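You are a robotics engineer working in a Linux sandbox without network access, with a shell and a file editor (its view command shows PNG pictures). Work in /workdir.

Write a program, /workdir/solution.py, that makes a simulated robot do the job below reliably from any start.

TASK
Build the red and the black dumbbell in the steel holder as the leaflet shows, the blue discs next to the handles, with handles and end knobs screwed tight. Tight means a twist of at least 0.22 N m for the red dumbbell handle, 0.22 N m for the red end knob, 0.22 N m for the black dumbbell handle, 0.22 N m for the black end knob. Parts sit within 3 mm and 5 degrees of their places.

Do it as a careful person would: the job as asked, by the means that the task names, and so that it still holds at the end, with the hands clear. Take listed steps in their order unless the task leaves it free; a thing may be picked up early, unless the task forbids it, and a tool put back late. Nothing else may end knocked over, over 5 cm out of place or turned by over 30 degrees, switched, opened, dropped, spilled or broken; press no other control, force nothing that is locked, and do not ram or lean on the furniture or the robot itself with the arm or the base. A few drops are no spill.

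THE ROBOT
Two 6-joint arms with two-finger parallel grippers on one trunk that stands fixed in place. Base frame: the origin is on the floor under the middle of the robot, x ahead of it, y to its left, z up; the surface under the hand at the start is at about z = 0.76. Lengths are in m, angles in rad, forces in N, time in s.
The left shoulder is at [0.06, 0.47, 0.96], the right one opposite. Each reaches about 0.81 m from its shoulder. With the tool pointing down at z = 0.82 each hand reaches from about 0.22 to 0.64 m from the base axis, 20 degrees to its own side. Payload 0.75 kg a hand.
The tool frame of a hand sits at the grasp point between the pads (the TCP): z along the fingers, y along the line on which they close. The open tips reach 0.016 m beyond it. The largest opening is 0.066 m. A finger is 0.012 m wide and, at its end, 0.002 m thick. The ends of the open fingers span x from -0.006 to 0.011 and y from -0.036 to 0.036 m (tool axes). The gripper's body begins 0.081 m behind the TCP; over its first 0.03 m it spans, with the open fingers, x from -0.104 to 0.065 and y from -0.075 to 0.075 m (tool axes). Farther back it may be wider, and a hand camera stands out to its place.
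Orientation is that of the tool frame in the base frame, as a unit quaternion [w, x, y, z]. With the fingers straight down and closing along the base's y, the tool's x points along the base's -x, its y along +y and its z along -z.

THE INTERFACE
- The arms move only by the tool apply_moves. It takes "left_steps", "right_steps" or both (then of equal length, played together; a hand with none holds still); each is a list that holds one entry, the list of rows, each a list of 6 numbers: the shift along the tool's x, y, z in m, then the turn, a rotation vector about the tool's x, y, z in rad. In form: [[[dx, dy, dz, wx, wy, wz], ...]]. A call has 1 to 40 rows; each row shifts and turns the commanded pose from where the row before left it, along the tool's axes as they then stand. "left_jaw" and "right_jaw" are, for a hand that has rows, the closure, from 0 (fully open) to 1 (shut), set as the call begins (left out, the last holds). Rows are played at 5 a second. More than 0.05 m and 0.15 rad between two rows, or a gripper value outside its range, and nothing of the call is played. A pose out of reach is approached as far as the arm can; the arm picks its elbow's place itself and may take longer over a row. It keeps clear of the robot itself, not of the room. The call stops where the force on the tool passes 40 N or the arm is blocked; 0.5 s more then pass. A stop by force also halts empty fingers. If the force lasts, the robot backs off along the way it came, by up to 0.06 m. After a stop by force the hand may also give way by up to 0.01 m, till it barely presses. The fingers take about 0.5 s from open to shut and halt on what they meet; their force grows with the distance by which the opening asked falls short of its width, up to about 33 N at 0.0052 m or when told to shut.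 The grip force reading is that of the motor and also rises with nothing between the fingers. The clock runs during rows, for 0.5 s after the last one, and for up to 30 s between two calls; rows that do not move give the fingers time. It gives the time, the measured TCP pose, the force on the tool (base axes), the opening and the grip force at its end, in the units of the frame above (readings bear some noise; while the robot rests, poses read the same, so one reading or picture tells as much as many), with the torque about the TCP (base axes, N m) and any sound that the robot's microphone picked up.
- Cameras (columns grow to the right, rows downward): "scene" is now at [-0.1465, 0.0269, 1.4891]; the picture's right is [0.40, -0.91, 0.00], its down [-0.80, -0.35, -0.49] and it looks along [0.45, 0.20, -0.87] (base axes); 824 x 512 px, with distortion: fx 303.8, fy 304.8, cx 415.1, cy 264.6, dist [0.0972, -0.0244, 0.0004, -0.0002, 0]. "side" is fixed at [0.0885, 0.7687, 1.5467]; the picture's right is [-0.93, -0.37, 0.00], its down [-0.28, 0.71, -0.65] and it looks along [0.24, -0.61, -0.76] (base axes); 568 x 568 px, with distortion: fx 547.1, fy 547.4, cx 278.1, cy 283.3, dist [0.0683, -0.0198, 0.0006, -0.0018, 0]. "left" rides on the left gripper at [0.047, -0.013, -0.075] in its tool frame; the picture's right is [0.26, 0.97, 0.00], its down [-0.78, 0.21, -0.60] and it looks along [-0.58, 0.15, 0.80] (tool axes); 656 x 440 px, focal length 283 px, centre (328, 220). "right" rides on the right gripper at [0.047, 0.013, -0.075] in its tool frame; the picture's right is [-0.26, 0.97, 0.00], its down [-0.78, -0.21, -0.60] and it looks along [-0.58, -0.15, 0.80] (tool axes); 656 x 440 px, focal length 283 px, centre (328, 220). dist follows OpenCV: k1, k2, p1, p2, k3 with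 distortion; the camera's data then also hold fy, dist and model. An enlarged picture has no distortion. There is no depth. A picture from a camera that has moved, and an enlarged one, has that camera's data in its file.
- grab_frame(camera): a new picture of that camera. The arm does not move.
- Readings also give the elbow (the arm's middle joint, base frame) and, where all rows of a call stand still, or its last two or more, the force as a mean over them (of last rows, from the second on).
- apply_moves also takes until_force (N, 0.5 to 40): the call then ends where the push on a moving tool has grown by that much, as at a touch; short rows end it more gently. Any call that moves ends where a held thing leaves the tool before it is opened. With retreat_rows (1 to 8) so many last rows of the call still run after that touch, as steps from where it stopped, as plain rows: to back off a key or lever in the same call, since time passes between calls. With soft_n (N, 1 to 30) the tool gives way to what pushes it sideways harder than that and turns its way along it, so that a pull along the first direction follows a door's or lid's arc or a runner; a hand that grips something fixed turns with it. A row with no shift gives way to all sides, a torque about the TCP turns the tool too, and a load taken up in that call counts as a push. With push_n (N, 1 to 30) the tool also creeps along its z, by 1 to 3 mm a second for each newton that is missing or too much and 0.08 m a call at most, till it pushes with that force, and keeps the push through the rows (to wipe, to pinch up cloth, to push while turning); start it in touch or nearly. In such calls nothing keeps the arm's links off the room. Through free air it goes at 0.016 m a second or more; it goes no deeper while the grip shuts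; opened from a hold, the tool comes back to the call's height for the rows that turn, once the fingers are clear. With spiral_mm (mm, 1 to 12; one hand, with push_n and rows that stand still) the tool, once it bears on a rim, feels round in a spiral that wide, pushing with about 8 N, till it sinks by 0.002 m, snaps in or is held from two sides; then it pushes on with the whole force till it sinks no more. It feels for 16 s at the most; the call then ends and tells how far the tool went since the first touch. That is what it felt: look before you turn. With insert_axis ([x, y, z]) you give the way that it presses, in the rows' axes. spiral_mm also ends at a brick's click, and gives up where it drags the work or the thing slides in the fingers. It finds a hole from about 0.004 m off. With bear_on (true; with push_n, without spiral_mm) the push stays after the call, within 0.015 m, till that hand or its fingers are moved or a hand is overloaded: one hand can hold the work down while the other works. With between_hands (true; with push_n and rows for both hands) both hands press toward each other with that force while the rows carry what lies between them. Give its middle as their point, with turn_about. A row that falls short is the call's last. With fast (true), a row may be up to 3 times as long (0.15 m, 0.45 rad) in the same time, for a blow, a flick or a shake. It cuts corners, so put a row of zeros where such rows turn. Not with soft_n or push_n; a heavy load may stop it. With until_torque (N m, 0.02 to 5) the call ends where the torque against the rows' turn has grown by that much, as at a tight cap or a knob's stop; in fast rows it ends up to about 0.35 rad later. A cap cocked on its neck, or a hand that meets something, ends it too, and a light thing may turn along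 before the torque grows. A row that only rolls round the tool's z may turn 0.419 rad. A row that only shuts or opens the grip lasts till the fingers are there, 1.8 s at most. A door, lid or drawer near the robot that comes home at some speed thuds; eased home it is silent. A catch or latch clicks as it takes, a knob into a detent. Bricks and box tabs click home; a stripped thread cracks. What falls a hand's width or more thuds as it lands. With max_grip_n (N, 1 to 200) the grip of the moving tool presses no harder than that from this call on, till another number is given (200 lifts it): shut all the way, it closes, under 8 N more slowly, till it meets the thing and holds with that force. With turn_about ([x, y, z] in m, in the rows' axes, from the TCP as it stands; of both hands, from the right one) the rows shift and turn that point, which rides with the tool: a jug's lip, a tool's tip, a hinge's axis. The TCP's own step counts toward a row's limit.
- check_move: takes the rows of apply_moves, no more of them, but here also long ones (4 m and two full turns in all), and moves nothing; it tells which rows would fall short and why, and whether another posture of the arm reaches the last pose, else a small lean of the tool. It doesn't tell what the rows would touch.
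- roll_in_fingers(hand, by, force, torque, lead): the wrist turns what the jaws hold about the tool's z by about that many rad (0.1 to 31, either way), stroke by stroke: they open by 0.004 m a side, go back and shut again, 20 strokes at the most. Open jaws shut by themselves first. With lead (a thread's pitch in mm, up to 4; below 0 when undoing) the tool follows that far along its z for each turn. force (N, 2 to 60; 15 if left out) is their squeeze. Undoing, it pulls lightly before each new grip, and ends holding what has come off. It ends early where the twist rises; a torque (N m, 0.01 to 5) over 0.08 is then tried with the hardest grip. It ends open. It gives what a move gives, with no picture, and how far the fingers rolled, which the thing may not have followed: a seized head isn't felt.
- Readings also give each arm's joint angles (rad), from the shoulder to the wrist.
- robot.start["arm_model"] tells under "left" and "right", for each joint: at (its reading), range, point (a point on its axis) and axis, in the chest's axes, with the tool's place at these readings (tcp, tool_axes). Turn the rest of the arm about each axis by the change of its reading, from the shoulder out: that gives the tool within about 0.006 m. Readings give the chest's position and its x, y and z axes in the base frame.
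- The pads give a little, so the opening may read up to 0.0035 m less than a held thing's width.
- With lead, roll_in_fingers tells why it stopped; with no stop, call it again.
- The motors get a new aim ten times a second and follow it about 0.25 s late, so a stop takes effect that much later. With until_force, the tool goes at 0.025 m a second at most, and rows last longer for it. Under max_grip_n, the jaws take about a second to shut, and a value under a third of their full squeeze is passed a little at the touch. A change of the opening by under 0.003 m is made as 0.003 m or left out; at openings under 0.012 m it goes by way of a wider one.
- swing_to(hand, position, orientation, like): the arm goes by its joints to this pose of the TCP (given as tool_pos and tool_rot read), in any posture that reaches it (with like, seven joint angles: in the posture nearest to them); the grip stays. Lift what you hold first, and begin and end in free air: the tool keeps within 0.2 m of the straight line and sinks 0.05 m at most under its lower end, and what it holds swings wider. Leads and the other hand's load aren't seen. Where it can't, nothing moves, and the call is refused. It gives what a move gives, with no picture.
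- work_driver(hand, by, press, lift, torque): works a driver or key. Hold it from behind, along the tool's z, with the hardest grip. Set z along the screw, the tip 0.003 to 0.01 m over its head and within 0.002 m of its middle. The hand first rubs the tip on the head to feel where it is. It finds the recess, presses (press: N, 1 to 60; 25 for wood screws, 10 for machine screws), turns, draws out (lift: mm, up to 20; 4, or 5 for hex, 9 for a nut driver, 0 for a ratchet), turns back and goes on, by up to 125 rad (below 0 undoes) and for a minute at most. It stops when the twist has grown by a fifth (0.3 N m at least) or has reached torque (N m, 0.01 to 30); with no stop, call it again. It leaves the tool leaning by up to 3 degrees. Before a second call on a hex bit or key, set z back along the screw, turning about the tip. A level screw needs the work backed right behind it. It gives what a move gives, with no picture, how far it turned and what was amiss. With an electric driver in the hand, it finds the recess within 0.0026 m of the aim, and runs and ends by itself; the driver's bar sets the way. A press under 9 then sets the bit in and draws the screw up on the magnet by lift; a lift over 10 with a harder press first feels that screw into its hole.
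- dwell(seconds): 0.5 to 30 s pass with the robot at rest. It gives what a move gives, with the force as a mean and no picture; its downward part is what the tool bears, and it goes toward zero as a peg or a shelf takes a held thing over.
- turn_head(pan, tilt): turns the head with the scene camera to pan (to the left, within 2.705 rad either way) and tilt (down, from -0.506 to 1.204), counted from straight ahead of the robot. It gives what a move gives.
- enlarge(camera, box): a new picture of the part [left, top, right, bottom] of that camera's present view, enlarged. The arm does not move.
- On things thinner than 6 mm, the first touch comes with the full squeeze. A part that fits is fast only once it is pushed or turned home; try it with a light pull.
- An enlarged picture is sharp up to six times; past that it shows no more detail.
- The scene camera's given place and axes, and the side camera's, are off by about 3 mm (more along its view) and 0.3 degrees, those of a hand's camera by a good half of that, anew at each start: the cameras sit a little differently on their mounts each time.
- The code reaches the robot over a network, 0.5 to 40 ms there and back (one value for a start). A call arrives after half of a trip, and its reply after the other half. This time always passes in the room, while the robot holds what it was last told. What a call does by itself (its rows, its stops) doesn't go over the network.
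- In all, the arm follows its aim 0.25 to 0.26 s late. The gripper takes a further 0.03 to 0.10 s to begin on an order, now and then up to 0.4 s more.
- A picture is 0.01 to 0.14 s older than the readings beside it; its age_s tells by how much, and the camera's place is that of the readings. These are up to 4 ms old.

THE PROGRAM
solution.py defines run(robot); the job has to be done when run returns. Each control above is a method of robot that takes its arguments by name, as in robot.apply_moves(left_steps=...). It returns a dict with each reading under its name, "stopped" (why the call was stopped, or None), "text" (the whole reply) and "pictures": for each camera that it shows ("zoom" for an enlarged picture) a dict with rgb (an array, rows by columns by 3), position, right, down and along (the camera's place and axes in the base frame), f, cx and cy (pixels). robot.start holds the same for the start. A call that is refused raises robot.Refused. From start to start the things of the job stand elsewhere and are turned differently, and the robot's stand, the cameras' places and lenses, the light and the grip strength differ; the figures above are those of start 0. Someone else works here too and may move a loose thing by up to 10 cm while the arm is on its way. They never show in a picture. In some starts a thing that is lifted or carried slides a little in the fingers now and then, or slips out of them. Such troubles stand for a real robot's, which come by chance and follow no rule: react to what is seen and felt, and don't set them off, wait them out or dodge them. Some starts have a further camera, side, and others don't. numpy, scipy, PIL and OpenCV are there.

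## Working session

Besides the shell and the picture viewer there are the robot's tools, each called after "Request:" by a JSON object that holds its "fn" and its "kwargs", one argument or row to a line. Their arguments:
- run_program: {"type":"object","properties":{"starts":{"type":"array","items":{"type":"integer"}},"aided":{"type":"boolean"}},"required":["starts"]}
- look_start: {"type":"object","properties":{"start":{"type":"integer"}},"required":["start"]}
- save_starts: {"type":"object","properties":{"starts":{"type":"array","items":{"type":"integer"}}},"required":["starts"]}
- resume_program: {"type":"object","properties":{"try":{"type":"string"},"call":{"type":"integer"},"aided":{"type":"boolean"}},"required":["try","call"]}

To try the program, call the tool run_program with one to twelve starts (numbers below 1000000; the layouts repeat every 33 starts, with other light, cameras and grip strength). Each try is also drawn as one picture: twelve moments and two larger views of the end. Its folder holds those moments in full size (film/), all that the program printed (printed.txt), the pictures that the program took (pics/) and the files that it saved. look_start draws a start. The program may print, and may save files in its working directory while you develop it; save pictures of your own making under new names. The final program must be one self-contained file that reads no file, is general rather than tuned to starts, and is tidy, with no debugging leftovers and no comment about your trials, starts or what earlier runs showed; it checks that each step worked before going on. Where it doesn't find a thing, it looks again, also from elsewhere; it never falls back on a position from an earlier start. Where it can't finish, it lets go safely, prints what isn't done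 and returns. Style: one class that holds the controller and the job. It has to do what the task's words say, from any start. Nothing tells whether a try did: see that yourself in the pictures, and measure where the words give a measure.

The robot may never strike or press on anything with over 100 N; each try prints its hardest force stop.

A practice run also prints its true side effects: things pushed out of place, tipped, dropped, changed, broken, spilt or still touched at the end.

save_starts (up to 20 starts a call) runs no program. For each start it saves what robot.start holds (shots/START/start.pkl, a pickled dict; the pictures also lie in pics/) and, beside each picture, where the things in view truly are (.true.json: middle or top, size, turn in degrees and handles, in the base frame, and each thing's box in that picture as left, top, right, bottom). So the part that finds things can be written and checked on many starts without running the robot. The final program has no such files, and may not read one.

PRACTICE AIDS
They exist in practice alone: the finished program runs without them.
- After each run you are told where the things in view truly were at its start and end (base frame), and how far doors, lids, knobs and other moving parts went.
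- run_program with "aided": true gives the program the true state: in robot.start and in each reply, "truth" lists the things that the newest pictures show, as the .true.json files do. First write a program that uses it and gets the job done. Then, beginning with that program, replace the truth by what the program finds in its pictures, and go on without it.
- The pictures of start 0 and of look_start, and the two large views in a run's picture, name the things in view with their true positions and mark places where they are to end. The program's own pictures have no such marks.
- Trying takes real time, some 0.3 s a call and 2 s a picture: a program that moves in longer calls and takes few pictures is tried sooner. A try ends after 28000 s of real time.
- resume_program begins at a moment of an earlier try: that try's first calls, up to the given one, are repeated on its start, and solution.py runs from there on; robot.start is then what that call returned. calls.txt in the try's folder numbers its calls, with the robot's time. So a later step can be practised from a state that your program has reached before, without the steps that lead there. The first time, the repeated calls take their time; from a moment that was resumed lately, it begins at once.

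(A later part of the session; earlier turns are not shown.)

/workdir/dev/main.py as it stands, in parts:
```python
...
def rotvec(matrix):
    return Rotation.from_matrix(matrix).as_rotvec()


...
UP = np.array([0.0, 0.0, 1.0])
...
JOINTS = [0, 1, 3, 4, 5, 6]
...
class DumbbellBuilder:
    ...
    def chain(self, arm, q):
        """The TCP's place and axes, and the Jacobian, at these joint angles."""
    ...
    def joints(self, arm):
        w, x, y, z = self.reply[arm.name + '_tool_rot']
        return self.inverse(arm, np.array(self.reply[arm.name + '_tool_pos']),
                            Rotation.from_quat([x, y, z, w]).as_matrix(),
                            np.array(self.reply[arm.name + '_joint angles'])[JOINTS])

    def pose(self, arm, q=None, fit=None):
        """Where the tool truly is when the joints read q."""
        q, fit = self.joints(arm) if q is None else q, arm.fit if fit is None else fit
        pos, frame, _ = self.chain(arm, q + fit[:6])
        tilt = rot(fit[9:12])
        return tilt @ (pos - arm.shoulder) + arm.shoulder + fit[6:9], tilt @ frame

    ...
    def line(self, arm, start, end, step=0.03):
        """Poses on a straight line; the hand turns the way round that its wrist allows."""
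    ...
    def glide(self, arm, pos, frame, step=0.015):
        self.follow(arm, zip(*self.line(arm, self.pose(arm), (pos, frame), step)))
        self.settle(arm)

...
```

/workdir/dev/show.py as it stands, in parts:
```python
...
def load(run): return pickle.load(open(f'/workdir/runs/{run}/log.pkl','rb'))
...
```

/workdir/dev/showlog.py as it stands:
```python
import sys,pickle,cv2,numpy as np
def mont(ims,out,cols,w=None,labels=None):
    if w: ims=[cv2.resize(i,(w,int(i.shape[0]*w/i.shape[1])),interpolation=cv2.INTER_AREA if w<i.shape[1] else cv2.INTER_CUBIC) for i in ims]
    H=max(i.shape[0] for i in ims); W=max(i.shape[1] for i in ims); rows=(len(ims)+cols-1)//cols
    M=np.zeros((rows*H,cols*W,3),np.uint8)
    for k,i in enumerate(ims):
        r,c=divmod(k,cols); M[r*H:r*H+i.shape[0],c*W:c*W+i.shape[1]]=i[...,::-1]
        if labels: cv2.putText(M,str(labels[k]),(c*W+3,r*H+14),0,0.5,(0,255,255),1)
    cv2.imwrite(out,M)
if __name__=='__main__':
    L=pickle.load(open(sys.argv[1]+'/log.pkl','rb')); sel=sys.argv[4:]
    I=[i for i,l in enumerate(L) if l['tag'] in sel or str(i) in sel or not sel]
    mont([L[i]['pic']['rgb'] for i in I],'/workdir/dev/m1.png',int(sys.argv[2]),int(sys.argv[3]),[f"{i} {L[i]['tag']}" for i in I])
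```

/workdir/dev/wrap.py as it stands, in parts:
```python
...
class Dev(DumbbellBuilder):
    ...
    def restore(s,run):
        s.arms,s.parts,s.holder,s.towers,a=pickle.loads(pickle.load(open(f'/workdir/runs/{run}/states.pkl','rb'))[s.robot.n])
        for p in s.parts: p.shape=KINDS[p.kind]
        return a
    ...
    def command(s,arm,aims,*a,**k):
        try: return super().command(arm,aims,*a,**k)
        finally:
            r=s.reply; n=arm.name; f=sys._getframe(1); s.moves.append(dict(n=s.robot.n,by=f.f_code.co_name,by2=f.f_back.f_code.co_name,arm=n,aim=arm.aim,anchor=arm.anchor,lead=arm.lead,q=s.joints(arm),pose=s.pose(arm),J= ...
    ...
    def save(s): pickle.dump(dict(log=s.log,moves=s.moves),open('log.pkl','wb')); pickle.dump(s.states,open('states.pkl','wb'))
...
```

View /workdir/dev/m1.png

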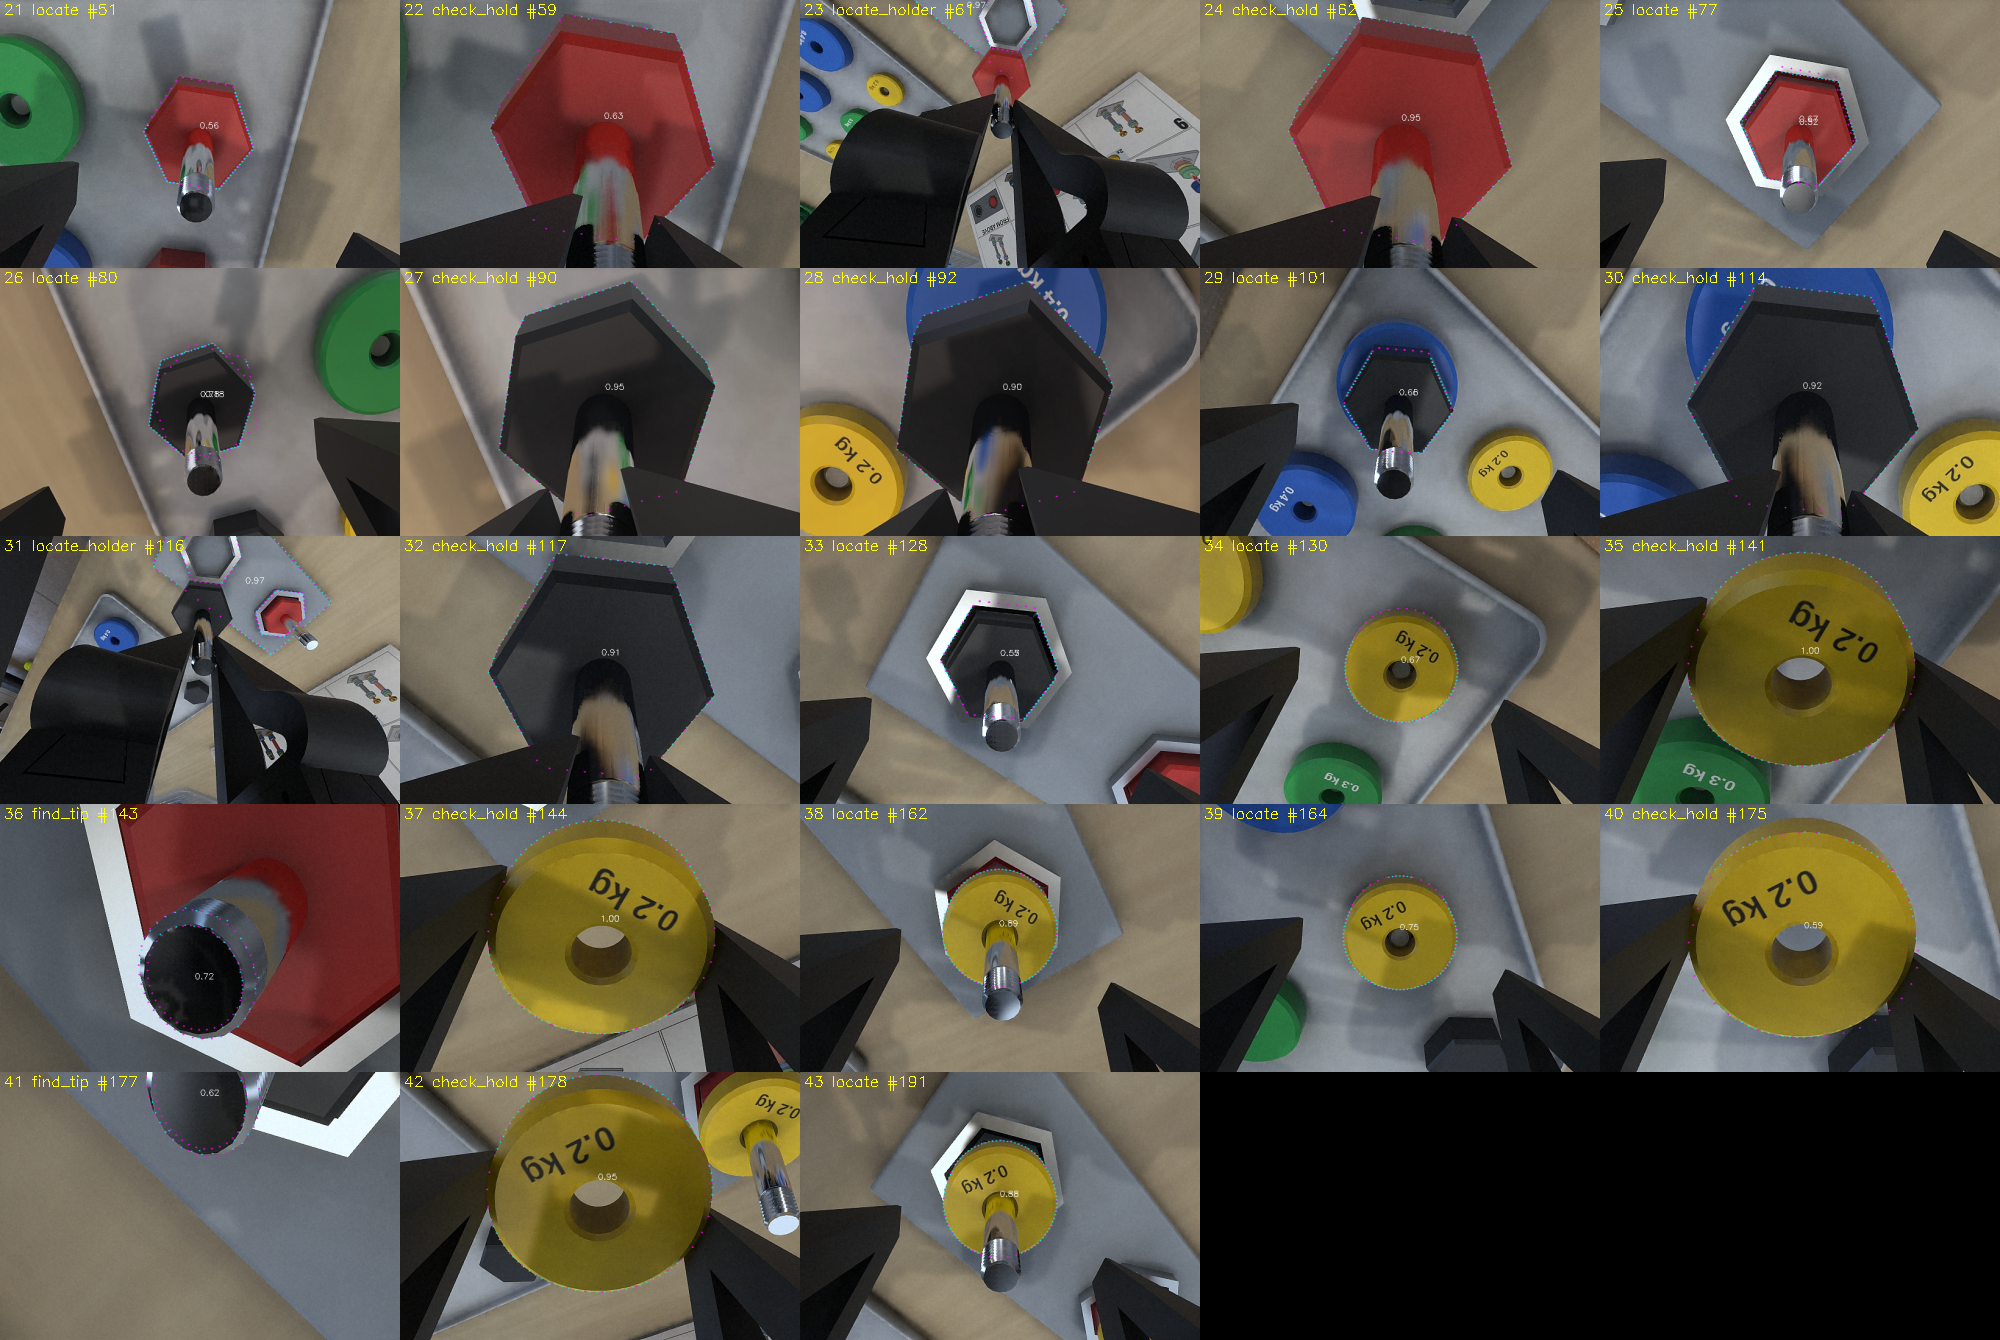

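```bash
cd /workdir && python3 - <<'EOF'
import sys; sys.path.insert(0,'dev')
from show import *
D=load('019_start0')
for m in D['moves']:
    if 128<m['n']<163 or 178<m['n']<192: print(m['n'],m['by'],m['by2'],m['pose'][0]*1000,np.degrees(m['aim']-m['q']),m['F'][:3],m['gap'])
EOF
python3 dev/show.py 019_start0 2 900 36 41 35 40
```

```text
129 follow travel [271.81 526.71 828.22] [ 0.37  0.08  0.53 -1.55 -0.61  1.34] [1.8 0.  1.7] 0.0657
131 follow glide [277.78 530.04 825.42] [ 0.19 -0.13 -0.64 -0.15  0.26  0.62] [-3.7  0.   1.1] 0.0657
132 follow glide [280.18 530.53 808.32] [ 0.11 -0.34  0.75 -0.08 -0.05  0.31] [1.4 0.  2.2] 0.0657
133 align align [275.95 528.17 793.95] [-0.46 -0.42 -0.01 -0.09  0.43 -0.62] [ 0.7 -1.5  2.2] 0.0657
134 align align [280.56 531.45 799.52] [-0.26  0.57  0.56  0.53 -0.15 -0.71] [ 1.2 -0.5  2.1] 0.0657
135 align align [279.74 530.78 797.72] [-0.16  0.34  0.25  0.07  0.46 -0.46] [0.7 0.1 2.1] 0.0657
136 align align [280.64 529.79 798.57] [-0.41  0.28  0.65 -0.01 -0.24  0.05] [ 1.  -1.3  2.6] 0.0657
137 align align [278.84 530.7  798.74] [-0.2   0.42  0.5   0.26 -0.43 -0.43] [ 0.8 -0.5  2. ] 0.0657
138 follow plumb [278.02 530.61 781.41] [-0.13  0.44  0.34  0.02 -0.26 -0.13] [ 1.1 -0.2  2.4] 0.0657
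139 set_jaw pick [277.62 530.61 780.99] [-0.12  0.34  0.33  0.06 -0.27 -0.15] [ 0.2 -0.3  2.1] 0.0465
140 follow plumb [278.24 531.42 816.23] [-0.07 -0.61 -0.69  0.3   0.   -0.04] [-1.3  0.1 -4.4] 0.0465
142 follow travel [463.9  166.44 899.59] [ 0.05 -0.34  0.13  0.62 -0.21 -0.83] [ 0.9 -1.1  0.9] 0.0465
145 follow glide [424.92 158.61 889.4 ] [ 0.32 -1.97  0.46  0.25 -0.47  0.55] [ 6.2 -5.1 -3.4] 0.0465
146 align align [424.09 157.16 885.9 ] [-0.17  0.31 -0.42 -0.24  0.41 -0.08] [ 1.6 -0.9  0.7] 0.0465
147 align align [423.6  158.16 884.84] [-0.19  0.08 -0.23 -0.05 -0.09 -0.31] [-1.2  0.7  0.2] 0.0465
148 align align [424.69 156.55 884.67] [-0.24 -0.12  0.07 -0.09  0.06 -0.45] [ 0.4 -1.1  1.1] 0.0465
149 align align [424.7  157.07 884.14] [-0.16 -0.24  0.17 -0.17 -0.13 -0.35] [ 0.9 -1.5  0. ] 0.0465
150 align align [423.2  157.37 882.7 ] [-0.22 -0.23 -0.14 -0.24 -0.05 -0.38] [ 0.5 -1.9  1.1] 0.0465
151 align align [423.41 159.08 882.16] [-0.11 -0.28 -0.16 -0.08 -0.27  0.03] [-1.9  1.7 -0.4] 0.0465
152 align align [424.09 156.36 883.72] [-0.26 -0.34  0.25 -0.21 -0.23 -0.43] [ 0.5 -0.8 -0.3] 0.0465
153 align align [423.09 158.04 880.88] [-0.28 -0.4  -0.21  0.06 -0.02 -0.55] [ 1.1 -3.  -0.3] 0.0465
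154 align align [423.69 156.74 881.92] [-0.3  -0.38 -0.04 -0.1   0.07 -0.61] [ 2.1 -1.9 -0.3] 0.0465
155 align align [423.7  157.67 882.78] [-0.19 -0.35  0.09 -0.16 -0.31 -0.02] [ 2.  -1.6  0.2] 0.0465
156 follow plumb [425.19 157.65 872.33] [-0.08 -0.02  0.25 -0.13 -0.24 -0.17] [ 0.4 -1.4  1. ] 0.0465
157 follow plumb [425.73 156.64 813.12] [-0.15 -0.16  0.51 -0.09 -0.36 -0.11] [ 0.3 -0.9  1. ] 0.0465
158 release thread [425.72 156.74 811.04] [-0.11  0.32  0.57 -0.18  0.11 -0.13] [ 2.9 -2.1  5.8] 0.0465
159 set_jaw release [423.06 160.98 805.98] [ 0.07 -0.03  0.11 -0.17 -0.16 -0.06] [-1.3  1.4  1.6] 0.066
160 follow plumb [419.82 164.02 835.38] [ 0.07 -1.15 -0.77 -0.03 -0.05 -0.44] [-1.5  1.5 -3.9] 0.066
161 follow travel [424.02 158.16 864.08] [ 0.16  0.74  0.98 -0.05 -0.46  0.07] [ 1.9 -1.9  2.2] 0.066
179 follow glide [314.23 139.86 898.44] [ 0.71 -0.1  -1.09 -0.28  0.19  0.89] [-3.1  5.7 -2.1] 0.0469
180 align align [312.63 134.82 886.41] [-0.36 -0.36  0.13 -0.11  0.16 -0.3 ] [0.  0.1 0.1] 0.0469
181 align align [311.74 137.12 886.45] [-0.35 -0.22 -0.06  0.09 -0.23 -0.53] [ 0.3 -1.6 -0.3] 0.0469
182 align align [312.75 136.06 887.37] [-0.21 -0.25  0.17 -0.21 -0.2  -0.26] [-1.4  0.6 -0.1] 0.0469
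183 align align [312.46 137.15 886.53] [-0.2  -0.32  0.11 -0.08 -0.37 -0.31] [ 1.5 -3.6 -0.6] 0.0469
184 align align [312.34 136.74 887.79] [-0.26 -0.05 -0.06 -0.04 -0.12 -0.39] [-0.9  0.1 -0.9] 0.0469
185 follow plumb [313.31 135.7  874.71] [-0.15 -0.2   0.4  -0.2  -0.34 -0.19] [ 0.2 -2.2 -0.1] 0.0469
186 follow plumb [312.92 136.67 815.71] [-0.13  0.03  0.07 -0.14 -0.14 -0.07] [ 0.6 -0.1  1.9] 0.0465
187 release thread [313.31 136.36 815.34] [-0.11  0.56  0.24 -0.16  0.2  -0.03] [ 1.2 -2.1  8. ] 0.0465
188 set_jaw release [311.62 138.36 812.17] [-0.14  0.31 -0.08 -0.14  0.27 -0.06] [ 1.5 -0.8  1.2] 0.0653
189 follow plumb [307.64 142.99 834.87] [-0.15 -1.11 -1.22 -0.18  0.37 -0.21] [-0.2  0.1 -3.2] 0.0653
190 follow travel [310.08 140.85 864.06] [-0.31  0.88  0.82  0.1   0.12 -0.36] [ 1.4 -1.2  2.2] 0.0653
```

View /workdir/dev/m1.png

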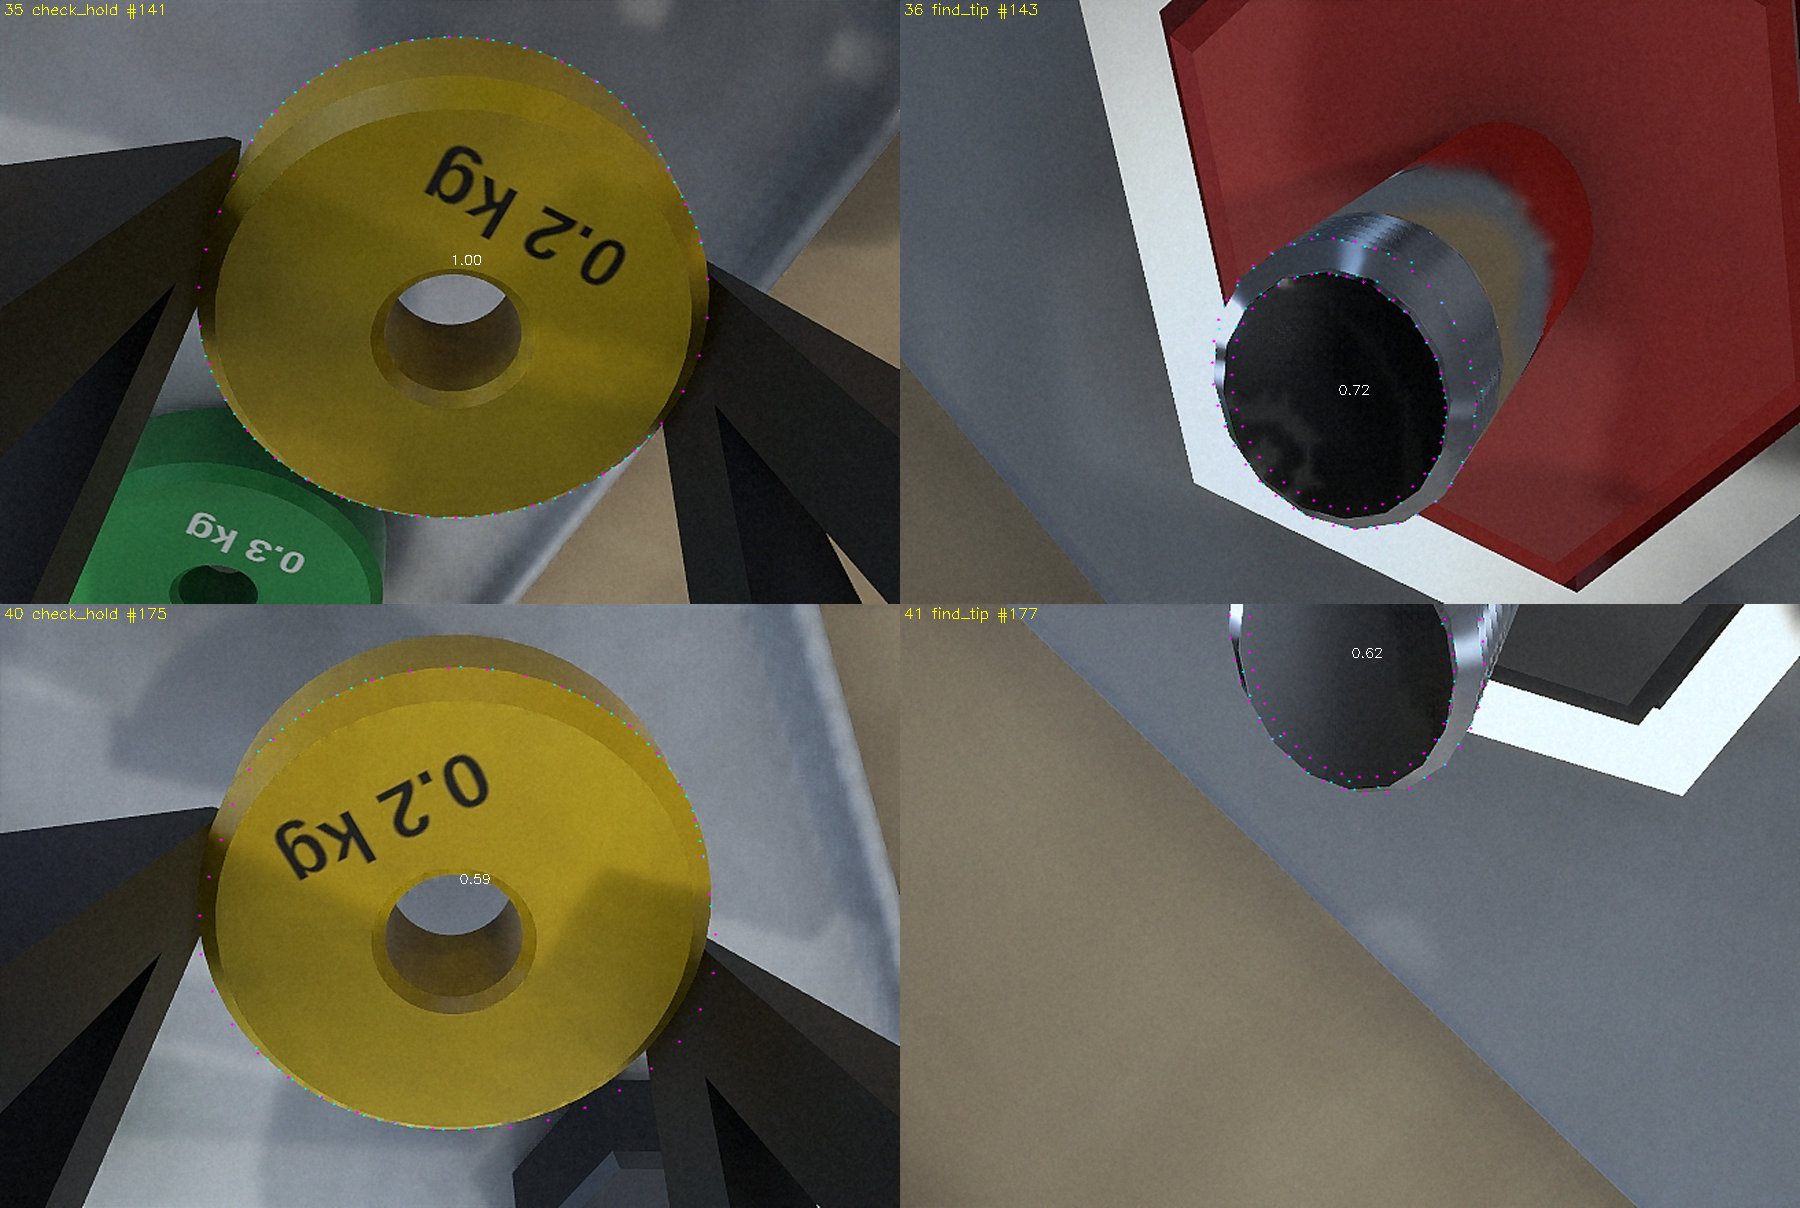

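```bash
cd /workdir && cat > solution.py <<'EOF'
import sys; sys.path.insert(0,'/workdir/dev')
from wrap import *
def run(robot):
    b=Dev(robot,0,162); b.restore('019_start0'); arm=b.arms['left']
    p,m=b.pose(arm); b.glide(arm,p+UP*0.06,m)
    out=[]
    a0=arm.aim.copy()
    for d,n,step in((1,40,0.04),(-1,50,0.04),(1,25,0.1)):
        for i in range(n):
            b.command(arm,[arm.aim+d*np.radians(step)*np.array([1,1,1,1,-1,1])]); out.append(np.r_[arm.aim-a0,b.joints(arm)-a0,np.array(b.reply['left_joint angles'])[JOINTS]-a0])
    np.save('micro.npy',out)
    out=[]
    goal=b.joints(arm); side=np.array([1,-1,-1,1,1,1]); back=side*np.radians([.6,1.2,1.3,.4,1.9,1.0]); 
    for name,prof in (('now',(1,1,1,.7,.45,.25,.1,0,0)),('slow',(1,1,1,*np.linspace(.9,0,19),0)),('slower',(1,1,1,.7,.45,*np.linspace(.3,0,25),0)),('fast',(1,1,1,0,0,0))):
        Q=[]
        for i in range(8):
            b.command(arm,[goal+back*k for k in prof]); Q.append(np.r_[np.degrees(b.joints(arm)-goal),b.pose(arm)[0]*1000])
        print(name,np.mean(Q,0),np.std(Q,0))
EOF
```

```text
(no output)
```

Request:
{"fn": "resume_program", "kwargs": {
  "try": "019_start0",
  "call": 162,
  "aided": true
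}}

```text
start 0: the program ran to its end; ended at 547 s after 148 calls; force stops 0; side effects: none; picture: runs/020_start0/film.png
truly, at the start (base frame, m): steel dumbbell holder middle [0.366, 0.149, 0.77], turned 8.0 degrees; red dumbbell end middle [0.441, 0.45, 0.809], turned -87.0 degrees; small weight disc middle [0.277, 0.53, 0.771], turned -87.0 degrees; middle weight disc middle [0.365, -0.115, 0.773], turned -90.0 degrees; large weight disc middle [0.365, 0.358, 0.774], turned -87.0 degrees; large weight disc middle [0.285, -0.027, 0.774], turned -90.0 degrees; middle weight disc middle [0.285, -0.203, 0.773], turned -90.0 degrees; small weight disc middle [0.281, 0.442, 0.771], turned -87.0 degrees; black dumbbell end middle [0.445, -0.115, 0.809], turned -90.0 degrees; small weight disc middle [0.365, -0.203, 0.771], turned -90.0 degrees; middle weight disc middle [0.361, 0.446, 0.773], turned -87.0 degrees; large weight disc middle [0.285, 0.354, 0.774], turned -87.0 degrees; large weight disc middle [0.285, -0.115, 0.774], turned -90.0 degrees; middle weight disc middle [0.357, 0.534, 0.773], turned -87.0 degrees; small weight disc middle [0.365, -0.027, 0.771], turned -90.0 degrees; red dumbbell handle middle [0.437, 0.538, 0.86], turned -87.0 degrees
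truly, at the end (base frame, m): steel dumbbell holder middle [0.366, 0.149, 0.77], turned 8.0 degrees; red dumbbell end middle [0.423, 0.157, 0.817], turned -52.0 degrees; small weight disc middle [0.423, 0.157, 0.801], turned -143.0 degrees; middle weight disc middle [0.365, -0.115, 0.773], turned -90.0 degrees; large weight disc middle [0.365, 0.358, 0.774], turned -87.0 degrees; large weight disc middle [0.285, -0.027, 0.774], turned -90.0 degrees; middle weight disc middle [0.285, -0.203, 0.773], turned -90.0 degrees; small weight disc middle [0.281, 0.442, 0.771], turned -87.0 degrees; black dumbbell end middle [0.309, 0.14, 0.817], turned -112.0 degrees; small weight disc middle [0.365, -0.203, 0.771], turned -90.0 degrees; middle weight disc middle [0.361, 0.446, 0.773], turned -87.0 degrees; large weight disc middle [0.285, 0.354, 0.774], turned -87.0 degrees; large weight disc middle [0.285, -0.115, 0.774], turned -90.0 degrees; middle weight disc middle [0.357, 0.534, 0.773], turned -87.0 degrees; small weight disc middle [0.365, -0.027, 0.771], turned -90.0 degrees; red dumbbell handle middle [0.437, 0.538, 0.86], turned -87.0 degrees
now [  0.12  -0.81   0.24   0.14  -0.53   0.24 407.91 140.22 909.36] [0.07 0.06 0.19 0.1  0.23 0.09 0.7  0.61 1.07]
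slow [ -0.19  -1.14   0.46   0.    -0.46  -0.3  409.27 143.23 911.08] [0.11 0.19 0.19 0.19 0.18 0.15 0.55 1.48 1.36]
slower [ -0.82  -1.4    0.55   0.34   0.3   -0.59 409.91 148.2  912.92] [0.22 0.1  0.16 0.29 0.18 0.17 0.81 0.67 0.44]
fast [ -1.2   -1.59   0.75   0.67   0.34  -0.74 410.57 150.35 913.53] [0.09 0.13 0.21 0.09 0.24 0.23 0.74 0.82 0.94]
```

```bash
cd /workdir && python3 - <<'EOF'
import numpy as np, cv2
M=np.degrees(np.load('runs/020_start0/micro.npy'))
im=np.full((900,1500,3),255,np.uint8)
for j in range(6):
    ox,oy=(j%3)*500,(j//3)*450+260
    cv2.line(im,(ox,oy),(ox+490,oy),(200,200,200)); cv2.putText(im,'q%d'%j,(ox+5,oy-220),0,.6,(0,0,0))
    for k,c in((0,(0,0,255)),(6,(255,0,0)),(12,(0,160,0))):
        y=M[:,k+j]*(-1 if j==4 else 1); cv2.polylines(im,[np.c_[ox+np.arange(len(y))*4.2,oy-y*100].astype(np.int32)],False,c,1)
cv2.imwrite('dev/m2.png',im)
EOF
ls runs/020_start0; head -c 1500 runs/020_start0/calls.txt | tail -5
```

```text
calls.txt
film
film.png
micro.npy
pics
printed.txt
solution.py
66 142.2 s apply_moves
67 144.5 s apply_moves
68 146.8 s apply_moves
69 149.2 s apply_moves
70 151.5 s
```

View /workdir/dev/m2.png

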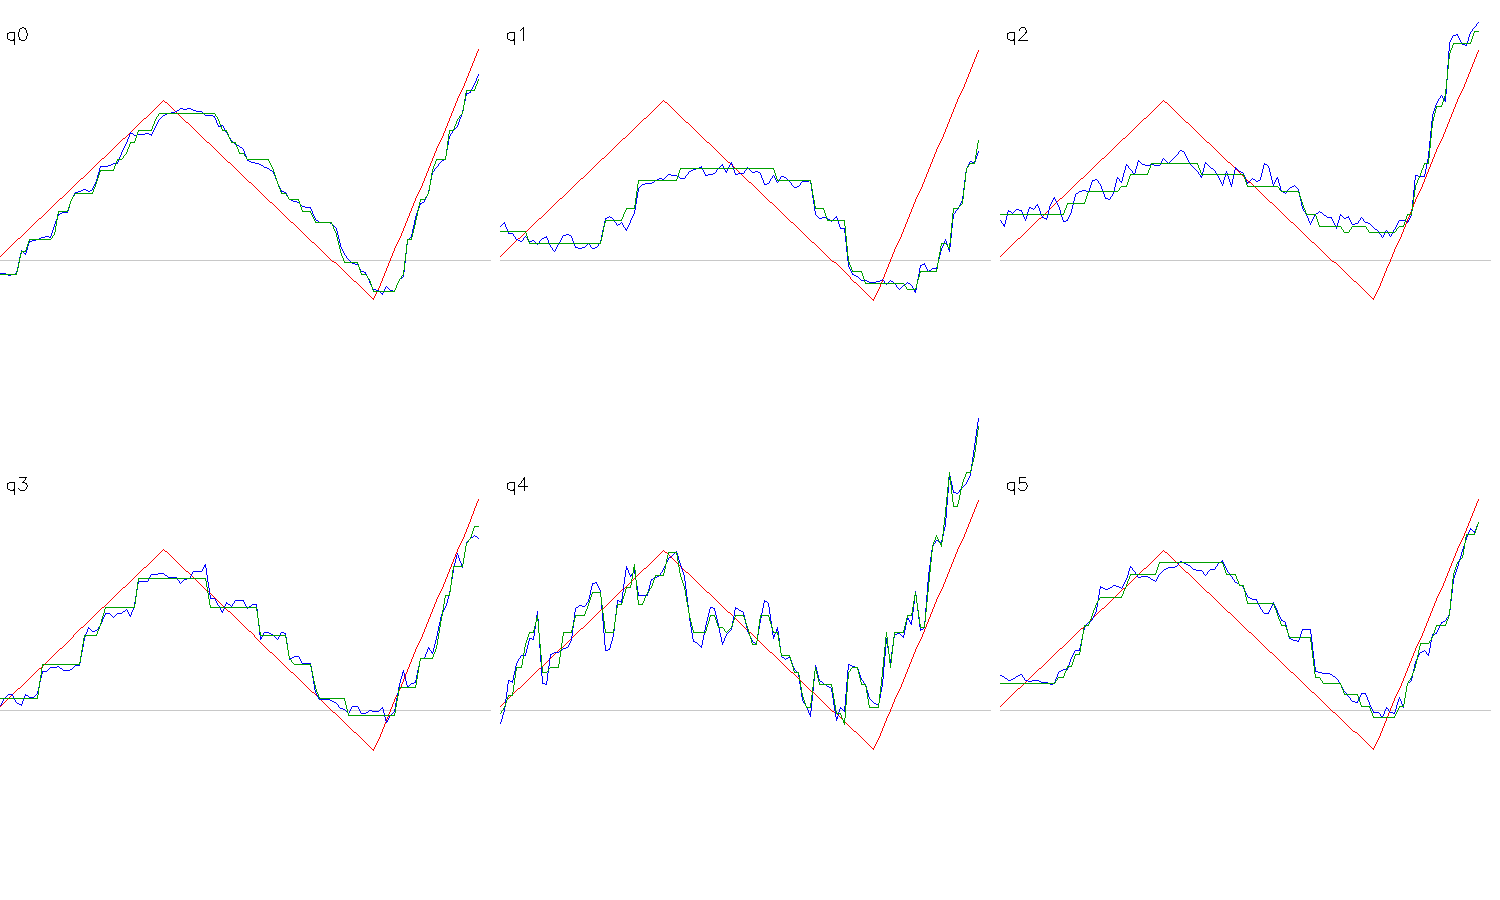

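```bash
cd /workdir && cat > solution.py <<'EOF'
import sys; sys.path.insert(0,'/workdir/dev')
from wrap import *
def run(robot):
    b=Dev(robot,0,162); b.restore('019_start0'); arm=b.arms['left']
    p,m=b.pose(arm); b.glide(arm,p+UP*0.06,m)
    def test(name,rows,n=12):
        Q=[]
        for i in range(n):
            b.reply=robot.apply_moves(left_steps=[rows]); Q.append(np.r_[np.degrees(np.array(b.reply['left_joint angles'])[JOINTS]),np.array(b.reply['left_tool_pos'])*1000])
        Q=np.array(Q); print(name,'sd',Q.std(0),'dsd',np.diff(Q,axis=0).std(0),'drift',Q[-1]-Q[0]); print('     q4',Q[:,4]-Q[0,4])
    Z=[0.]*6; T=lambda z:[0,0,z,0,0,0]
    test('zero1',[Z]); test('zero10',[Z]*10,6); test('tiny1',[T(1e-5)]); test('tiny2',[T(1e-4),T(-1e-4)]); test('tiny20',[T(1e-4),T(-1e-4)]*10,8)
    test('1mm',[T(-1e-3),T(1e-3)])
    test('updown1',[T(-.02),Z,T(.02)]); test('updown1+z',[T(-.02),Z,T(.02),Z,Z,Z]); test('updown5',[T(-.02),Z]+[T(.004)]*5); test('updown20',[T(-.02),Z]+[T(.001)]*20)
EOF
```

```text
(no output)
```

Request:
{"fn": "resume_program", "kwargs": {
  "try": "019_start0",
  "call": 162,
  "aided": true
}}

```text
start 0: the program ran to its end; ended at 541 s after 111 calls; force stops 0; side effects: none; picture: runs/021_start0/film.png
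truly, at the start (base frame, m): steel dumbbell holder middle [0.366, 0.149, 0.77], turned 8.0 degrees; red dumbbell end middle [0.441, 0.45, 0.809], turned -87.0 degrees; small weight disc middle [0.277, 0.53, 0.771], turned -87.0 degrees; middle weight disc middle [0.365, -0.115, 0.773], turned -90.0 degrees; large weight disc middle [0.365, 0.358, 0.774], turned -87.0 degrees; large weight disc middle [0.285, -0.027, 0.774], turned -90.0 degrees; middle weight disc middle [0.285, -0.203, 0.773], turned -90.0 degrees; small weight disc middle [0.281, 0.442, 0.771], turned -87.0 degrees; black dumbbell end middle [0.445, -0.115, 0.809], turned -90.0 degrees; small weight disc middle [0.365, -0.203, 0.771], turned -90.0 degrees; middle weight disc middle [0.361, 0.446, 0.773], turned -87.0 degrees; large weight disc middle [0.285, 0.354, 0.774], turned -87.0 degrees; large weight disc middle [0.285, -0.115, 0.774], turned -90.0 degrees; middle weight disc middle [0.357, 0.534, 0.773], turned -87.0 degrees; small weight disc middle [0.365, -0.027, 0.771], turned -90.0 degrees; red dumbbell handle middle [0.437, 0.538, 0.86], turned -87.0 degrees
truly, at the end (base frame, m): steel dumbbell holder middle [0.366, 0.149, 0.77], turned 8.0 degrees; red dumbbell end middle [0.423, 0.157, 0.817], turned -52.0 degrees; small weight disc middle [0.423, 0.157, 0.801], turned -143.0 degrees; middle weight disc middle [0.365, -0.115, 0.773], turned -90.0 degrees; large weight disc middle [0.365, 0.358, 0.774], turned -87.0 degrees; large weight disc middle [0.285, -0.027, 0.774], turned -90.0 degrees; middle weight disc middle [0.285, -0.203, 0.773], turned -90.0 degrees; small weight disc middle [0.281, 0.442, 0.771], turned -87.0 degrees; black dumbbell end middle [0.309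, 0.14, 0.817], turned -112.0 degrees; small weight disc middle [0.365, -0.203, 0.771], turned -90.0 degrees; middle weight disc middle [0.361, 0.446, 0.773], turned -87.0 degrees; large weight disc middle [0.285, 0.354, 0.774], turned -87.0 degrees; large weight disc middle [0.285, -0.115, 0.774], turned -90.0 degrees; middle weight disc middle [0.357, 0.534, 0.773], turned -87.0 degrees; small weight disc middle [0.365, -0.027, 0.771], turned -90.0 degrees; red dumbbell handle middle [0.437, 0.538, 0.86], turned -87.0 degrees
zero1 sd [0.   0.06 0.09 0.04 0.   0.03 0.28 0.37 0.82] dsd [0.   0.04 0.04 0.03 0.   0.02 0.09 0.08 0.07] drift [ 0.   -0.17 -0.23  0.11  0.   -0.06  0.8  -1.3   2.5 ]
     q4 [0. 0. 0. 0. 0. 0. 0. 0. 0. 0. 0. 0.]
zero10 sd [0.04 0.09 0.03 0.   0.   0.   0.11 0.27 0.79] dsd [0.05 0.06 0.02 0.   0.   0.   0.13 0.05 0.05] drift [ 0.11 -0.23 -0.06  0.    0.    0.    0.1  -0.8   2.3 ]
     q4 [0. 0. 0. 0. 0. 0.]
tiny1 sd [0.   0.05 0.06 0.   0.   0.   0.09 0.06 0.36] dsd [0.   0.03 0.03 0.   0.   0.   0.07 0.08 0.04] drift [ 0.   -0.11 -0.11  0.    0.    0.   -0.1  -0.1   1.1 ]
     q4 [0. 0. 0. 0. 0. 0. 0. 0. 0. 0. 0. 0.]
tiny2 sd [0.   0.02 0.1  0.   0.11 0.06 0.21 0.18 0.32] dsd [0.   0.02 0.07 0.   0.1  0.03 0.25 0.21 0.27] drift [ 0.   -0.06  0.29  0.   -0.29 -0.11  0.1   0.1  -0.7 ]
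     q4 [ 0.   -0.11 -0.23 -0.23  0.    0.   -0.11 -0.23 -0.23 -0.23 -0.29 -0.29]
tiny20 sd [0.04 0.05 0.   0.   0.09 0.06 0.32 0.13 0.34] dsd [0.04 0.04 0.   0.   0.13 0.04 0.35 0.2  0.16] drift [-0.11 -0.11  0.    0.   -0.06 -0.11  0.4  -0.1   1.1 ]
     q4 [ 0.    0.23  0.   -0.06  0.   -0.06  0.   -0.06]
1mm sd [0.   0.   0.   0.   0.09 0.   0.21 0.16 0.12] dsd [0.   0.   0.   0.   0.08 0.   0.2  0.14 0.08] drift [ 0.    0.    0.    0.    0.06  0.   -0.4   0.1   0.2 ]
     q4 [ 0.    0.06  0.06  0.17  0.17  0.17  0.   -0.11 -0.11  0.    0.    0.06]
updown1 sd [0.   0.06 0.48 0.   0.2  0.   1.2  1.03 2.81] dsd [0.   0.05 0.46 0.   0.2  0.   1.19 1.02 2.35] drift [ 0.   -0.11 -0.97  0.    0.29  0.    2.7  -2.1   6.4 ]
     q4 [0.   0.11 0.4  0.57 0.52 0.52 0.57 0.29 0.69 0.57 0.52 0.29]
updown1+z sd [0.   0.03 0.3  0.   0.18 0.   0.61 0.59 1.63] dsd [0.   0.02 0.34 0.   0.21 0.   0.77 0.83 1.88] drift [ 0.   -0.06 -0.06  0.    0.    0.    0.4  -0.2   1.4 ]
     q4 [ 0.    0.    0.   -0.52 -0.29 -0.23 -0.11  0.11 -0.11  0.11  0.11  0.  ]
updown5 sd [0.   0.06 0.14 0.   0.1  0.06 0.48 0.4  0.79] dsd [0.   0.03 0.22 0.   0.15 0.03 0.65 0.59 1.19] drift [ 0.   -0.11 -0.06  0.   -0.11 -0.11  0.7  -0.5   0.6 ]
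     q4 [ 0.    0.   -0.11 -0.11 -0.11 -0.17 -0.11 -0.17  0.11 -0.11  0.11 -0.11]
updown20 sd [0.   0.03 0.12 0.   0.1  0.   0.35 0.2  0.61] dsd [0.   0.05 0.2  0.   0.16 0.   0.41 0.33 1.03] drift [ 0.    0.   -0.11  0.    0.    0.   -0.1  -0.3   1.2 ]
     q4 [ 0.    0.    0.11  0.23  0.    0.    0.11  0.11  0.    0.23 -0.11  0.  ]
```

```bash
cd /workdir && cat > solution.py <<'EOF'
import sys; sys.path.insert(0,'/workdir/dev')
from wrap import *
def run(robot):
    b=Dev(robot,0,162); b.restore('019_start0'); arm=b.arms['left']
    p,m=b.pose(arm); b.glide(arm,p+UP*0.08,m)
    def test(name,rows,n):
        p,m,_=b.chain(arm,b.joints(arm))
        for i in range(n): b.reply=robot.apply_moves(left_steps=[rows])
        p1,m1,_=b.chain(arm,b.joints(arm)); print(name,m.T@(p1-p)*1000,rotvec(m.T@m1)*1000,'sum',np.sum(rows,0)*n*1000)
    test('pre',[[0,.002,0,0,0,.005]]*10,1)
    test('a',[[0,.00004,0,0,0,.0004]]*40,5)
    test('b',[[0,.00014,0,0,0,.00004]]*40,5)
    test('c',[[0,.00006,0,0,0,.0014]]*40,5)
    test('loop',[[0,-.01,-.01,0,0,.1],[0,0,0,0,0,-.1],[0,.01,.01,0,0,0]],1)
    test('loop',[[0,-.01,-.01,0,0,.1],[0,0,0,0,0,-.1],[0,.01,.01,0,0,0]],15)
EOF
```

```text
(no output)
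```

Request:
{"fn": "resume_program", "kwargs": {
  "try": "019_start0",
  "call": 162,
  "aided": true
}}

```text
start 0: the program ran to its end; ended at 482 s after 33 calls; force stops 0; side effects: none; picture: runs/022_start0/film.png
truly, at the start (base frame, m): steel dumbbell holder middle [0.366, 0.149, 0.77], turned 8.0 degrees; red dumbbell end middle [0.441, 0.45, 0.809], turned -87.0 degrees; small weight disc middle [0.277, 0.53, 0.771], turned -87.0 degrees; middle weight disc middle [0.365, -0.115, 0.773], turned -90.0 degrees; large weight disc middle [0.365, 0.358, 0.774], turned -87.0 degrees; large weight disc middle [0.285, -0.027, 0.774], turned -90.0 degrees; middle weight disc middle [0.285, -0.203, 0.773], turned -90.0 degrees; small weight disc middle [0.281, 0.442, 0.771], turned -87.0 degrees; black dumbbell end middle [0.445, -0.115, 0.809], turned -90.0 degrees; small weight disc middle [0.365, -0.203, 0.771], turned -90.0 degrees; middle weight disc middle [0.361, 0.446, 0.773], turned -87.0 degrees; large weight disc middle [0.285, 0.354, 0.774], turned -87.0 degrees; large weight disc middle [0.285, -0.115, 0.774], turned -90.0 degrees; middle weight disc middle [0.357, 0.534, 0.773], turned -87.0 degrees; small weight disc middle [0.365, -0.027, 0.771], turned -90.0 degrees; red dumbbell handle middle [0.437, 0.538, 0.86], turned -87.0 degrees
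truly, at the end (base frame, m): steel dumbbell holder middle [0.366, 0.149, 0.77], turned 8.0 degrees; red dumbbell end middle [0.423, 0.157, 0.817], turned -52.0 degrees; small weight disc middle [0.423, 0.157, 0.801], turned -143.0 degrees; middle weight disc middle [0.365, -0.115, 0.773], turned -90.0 degrees; large weight disc middle [0.365, 0.358, 0.774], turned -87.0 degrees; large weight disc middle [0.285, -0.027, 0.774], turned -90.0 degrees; middle weight disc middle [0.285, -0.203, 0.773], turned -90.0 degrees; small weight disc middle [0.281, 0.442, 0.771], turned -87.0 degrees; black dumbbell end middle [0.309, 0.14, 0.817], turned -112.0 degrees; small weight disc middle [0.365, -0.203, 0.771], turned -90.0 degrees; middle weight disc middle [0.361, 0.446, 0.773], turned -87.0 degrees; large weight disc middle [0.285, 0.354, 0.774], turned -87.0 degrees; large weight disc middle [0.285, -0.115, 0.774], turned -90.0 degrees; middle weight disc middle [0.357, 0.534, 0.773], turned -87.0 degrees; small weight disc middle [0.365, -0.027, 0.771], turned -90.0 degrees; red dumbbell handle middle [0.437, 0.538, 0.86], turned -87.0 degrees
pre [-0.97 16.9  -3.45] [  5.98 -11.46  58.67] sum [ 0. 20.  0.  0.  0. 50.]
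a [-1.04  1.89 -5.32] [ -5.08 -11.17  67.22] sum [ 0.  8.  0.  0.  0. 80.]
b [ 1.   16.97 -3.37] [ 1.84 -5.26  4.57] sum [ 0. 28.  0.  0.  0.  8.]
c [-3.93 20.64  1.38] [ -1.12   0.75 271.46] sum [  0.  12.   0.   0.   0. 280.]
loop [ 0.04 -0.83 -3.48] [-5.17 -3.79 11.61] sum [0. 0. 0. 0. 0. 0.]
loop [-1.08  0.59  1.84] [ 2.22 -3.8   2.86] sum [0. 0. 0. 0. 0. 0.]
```

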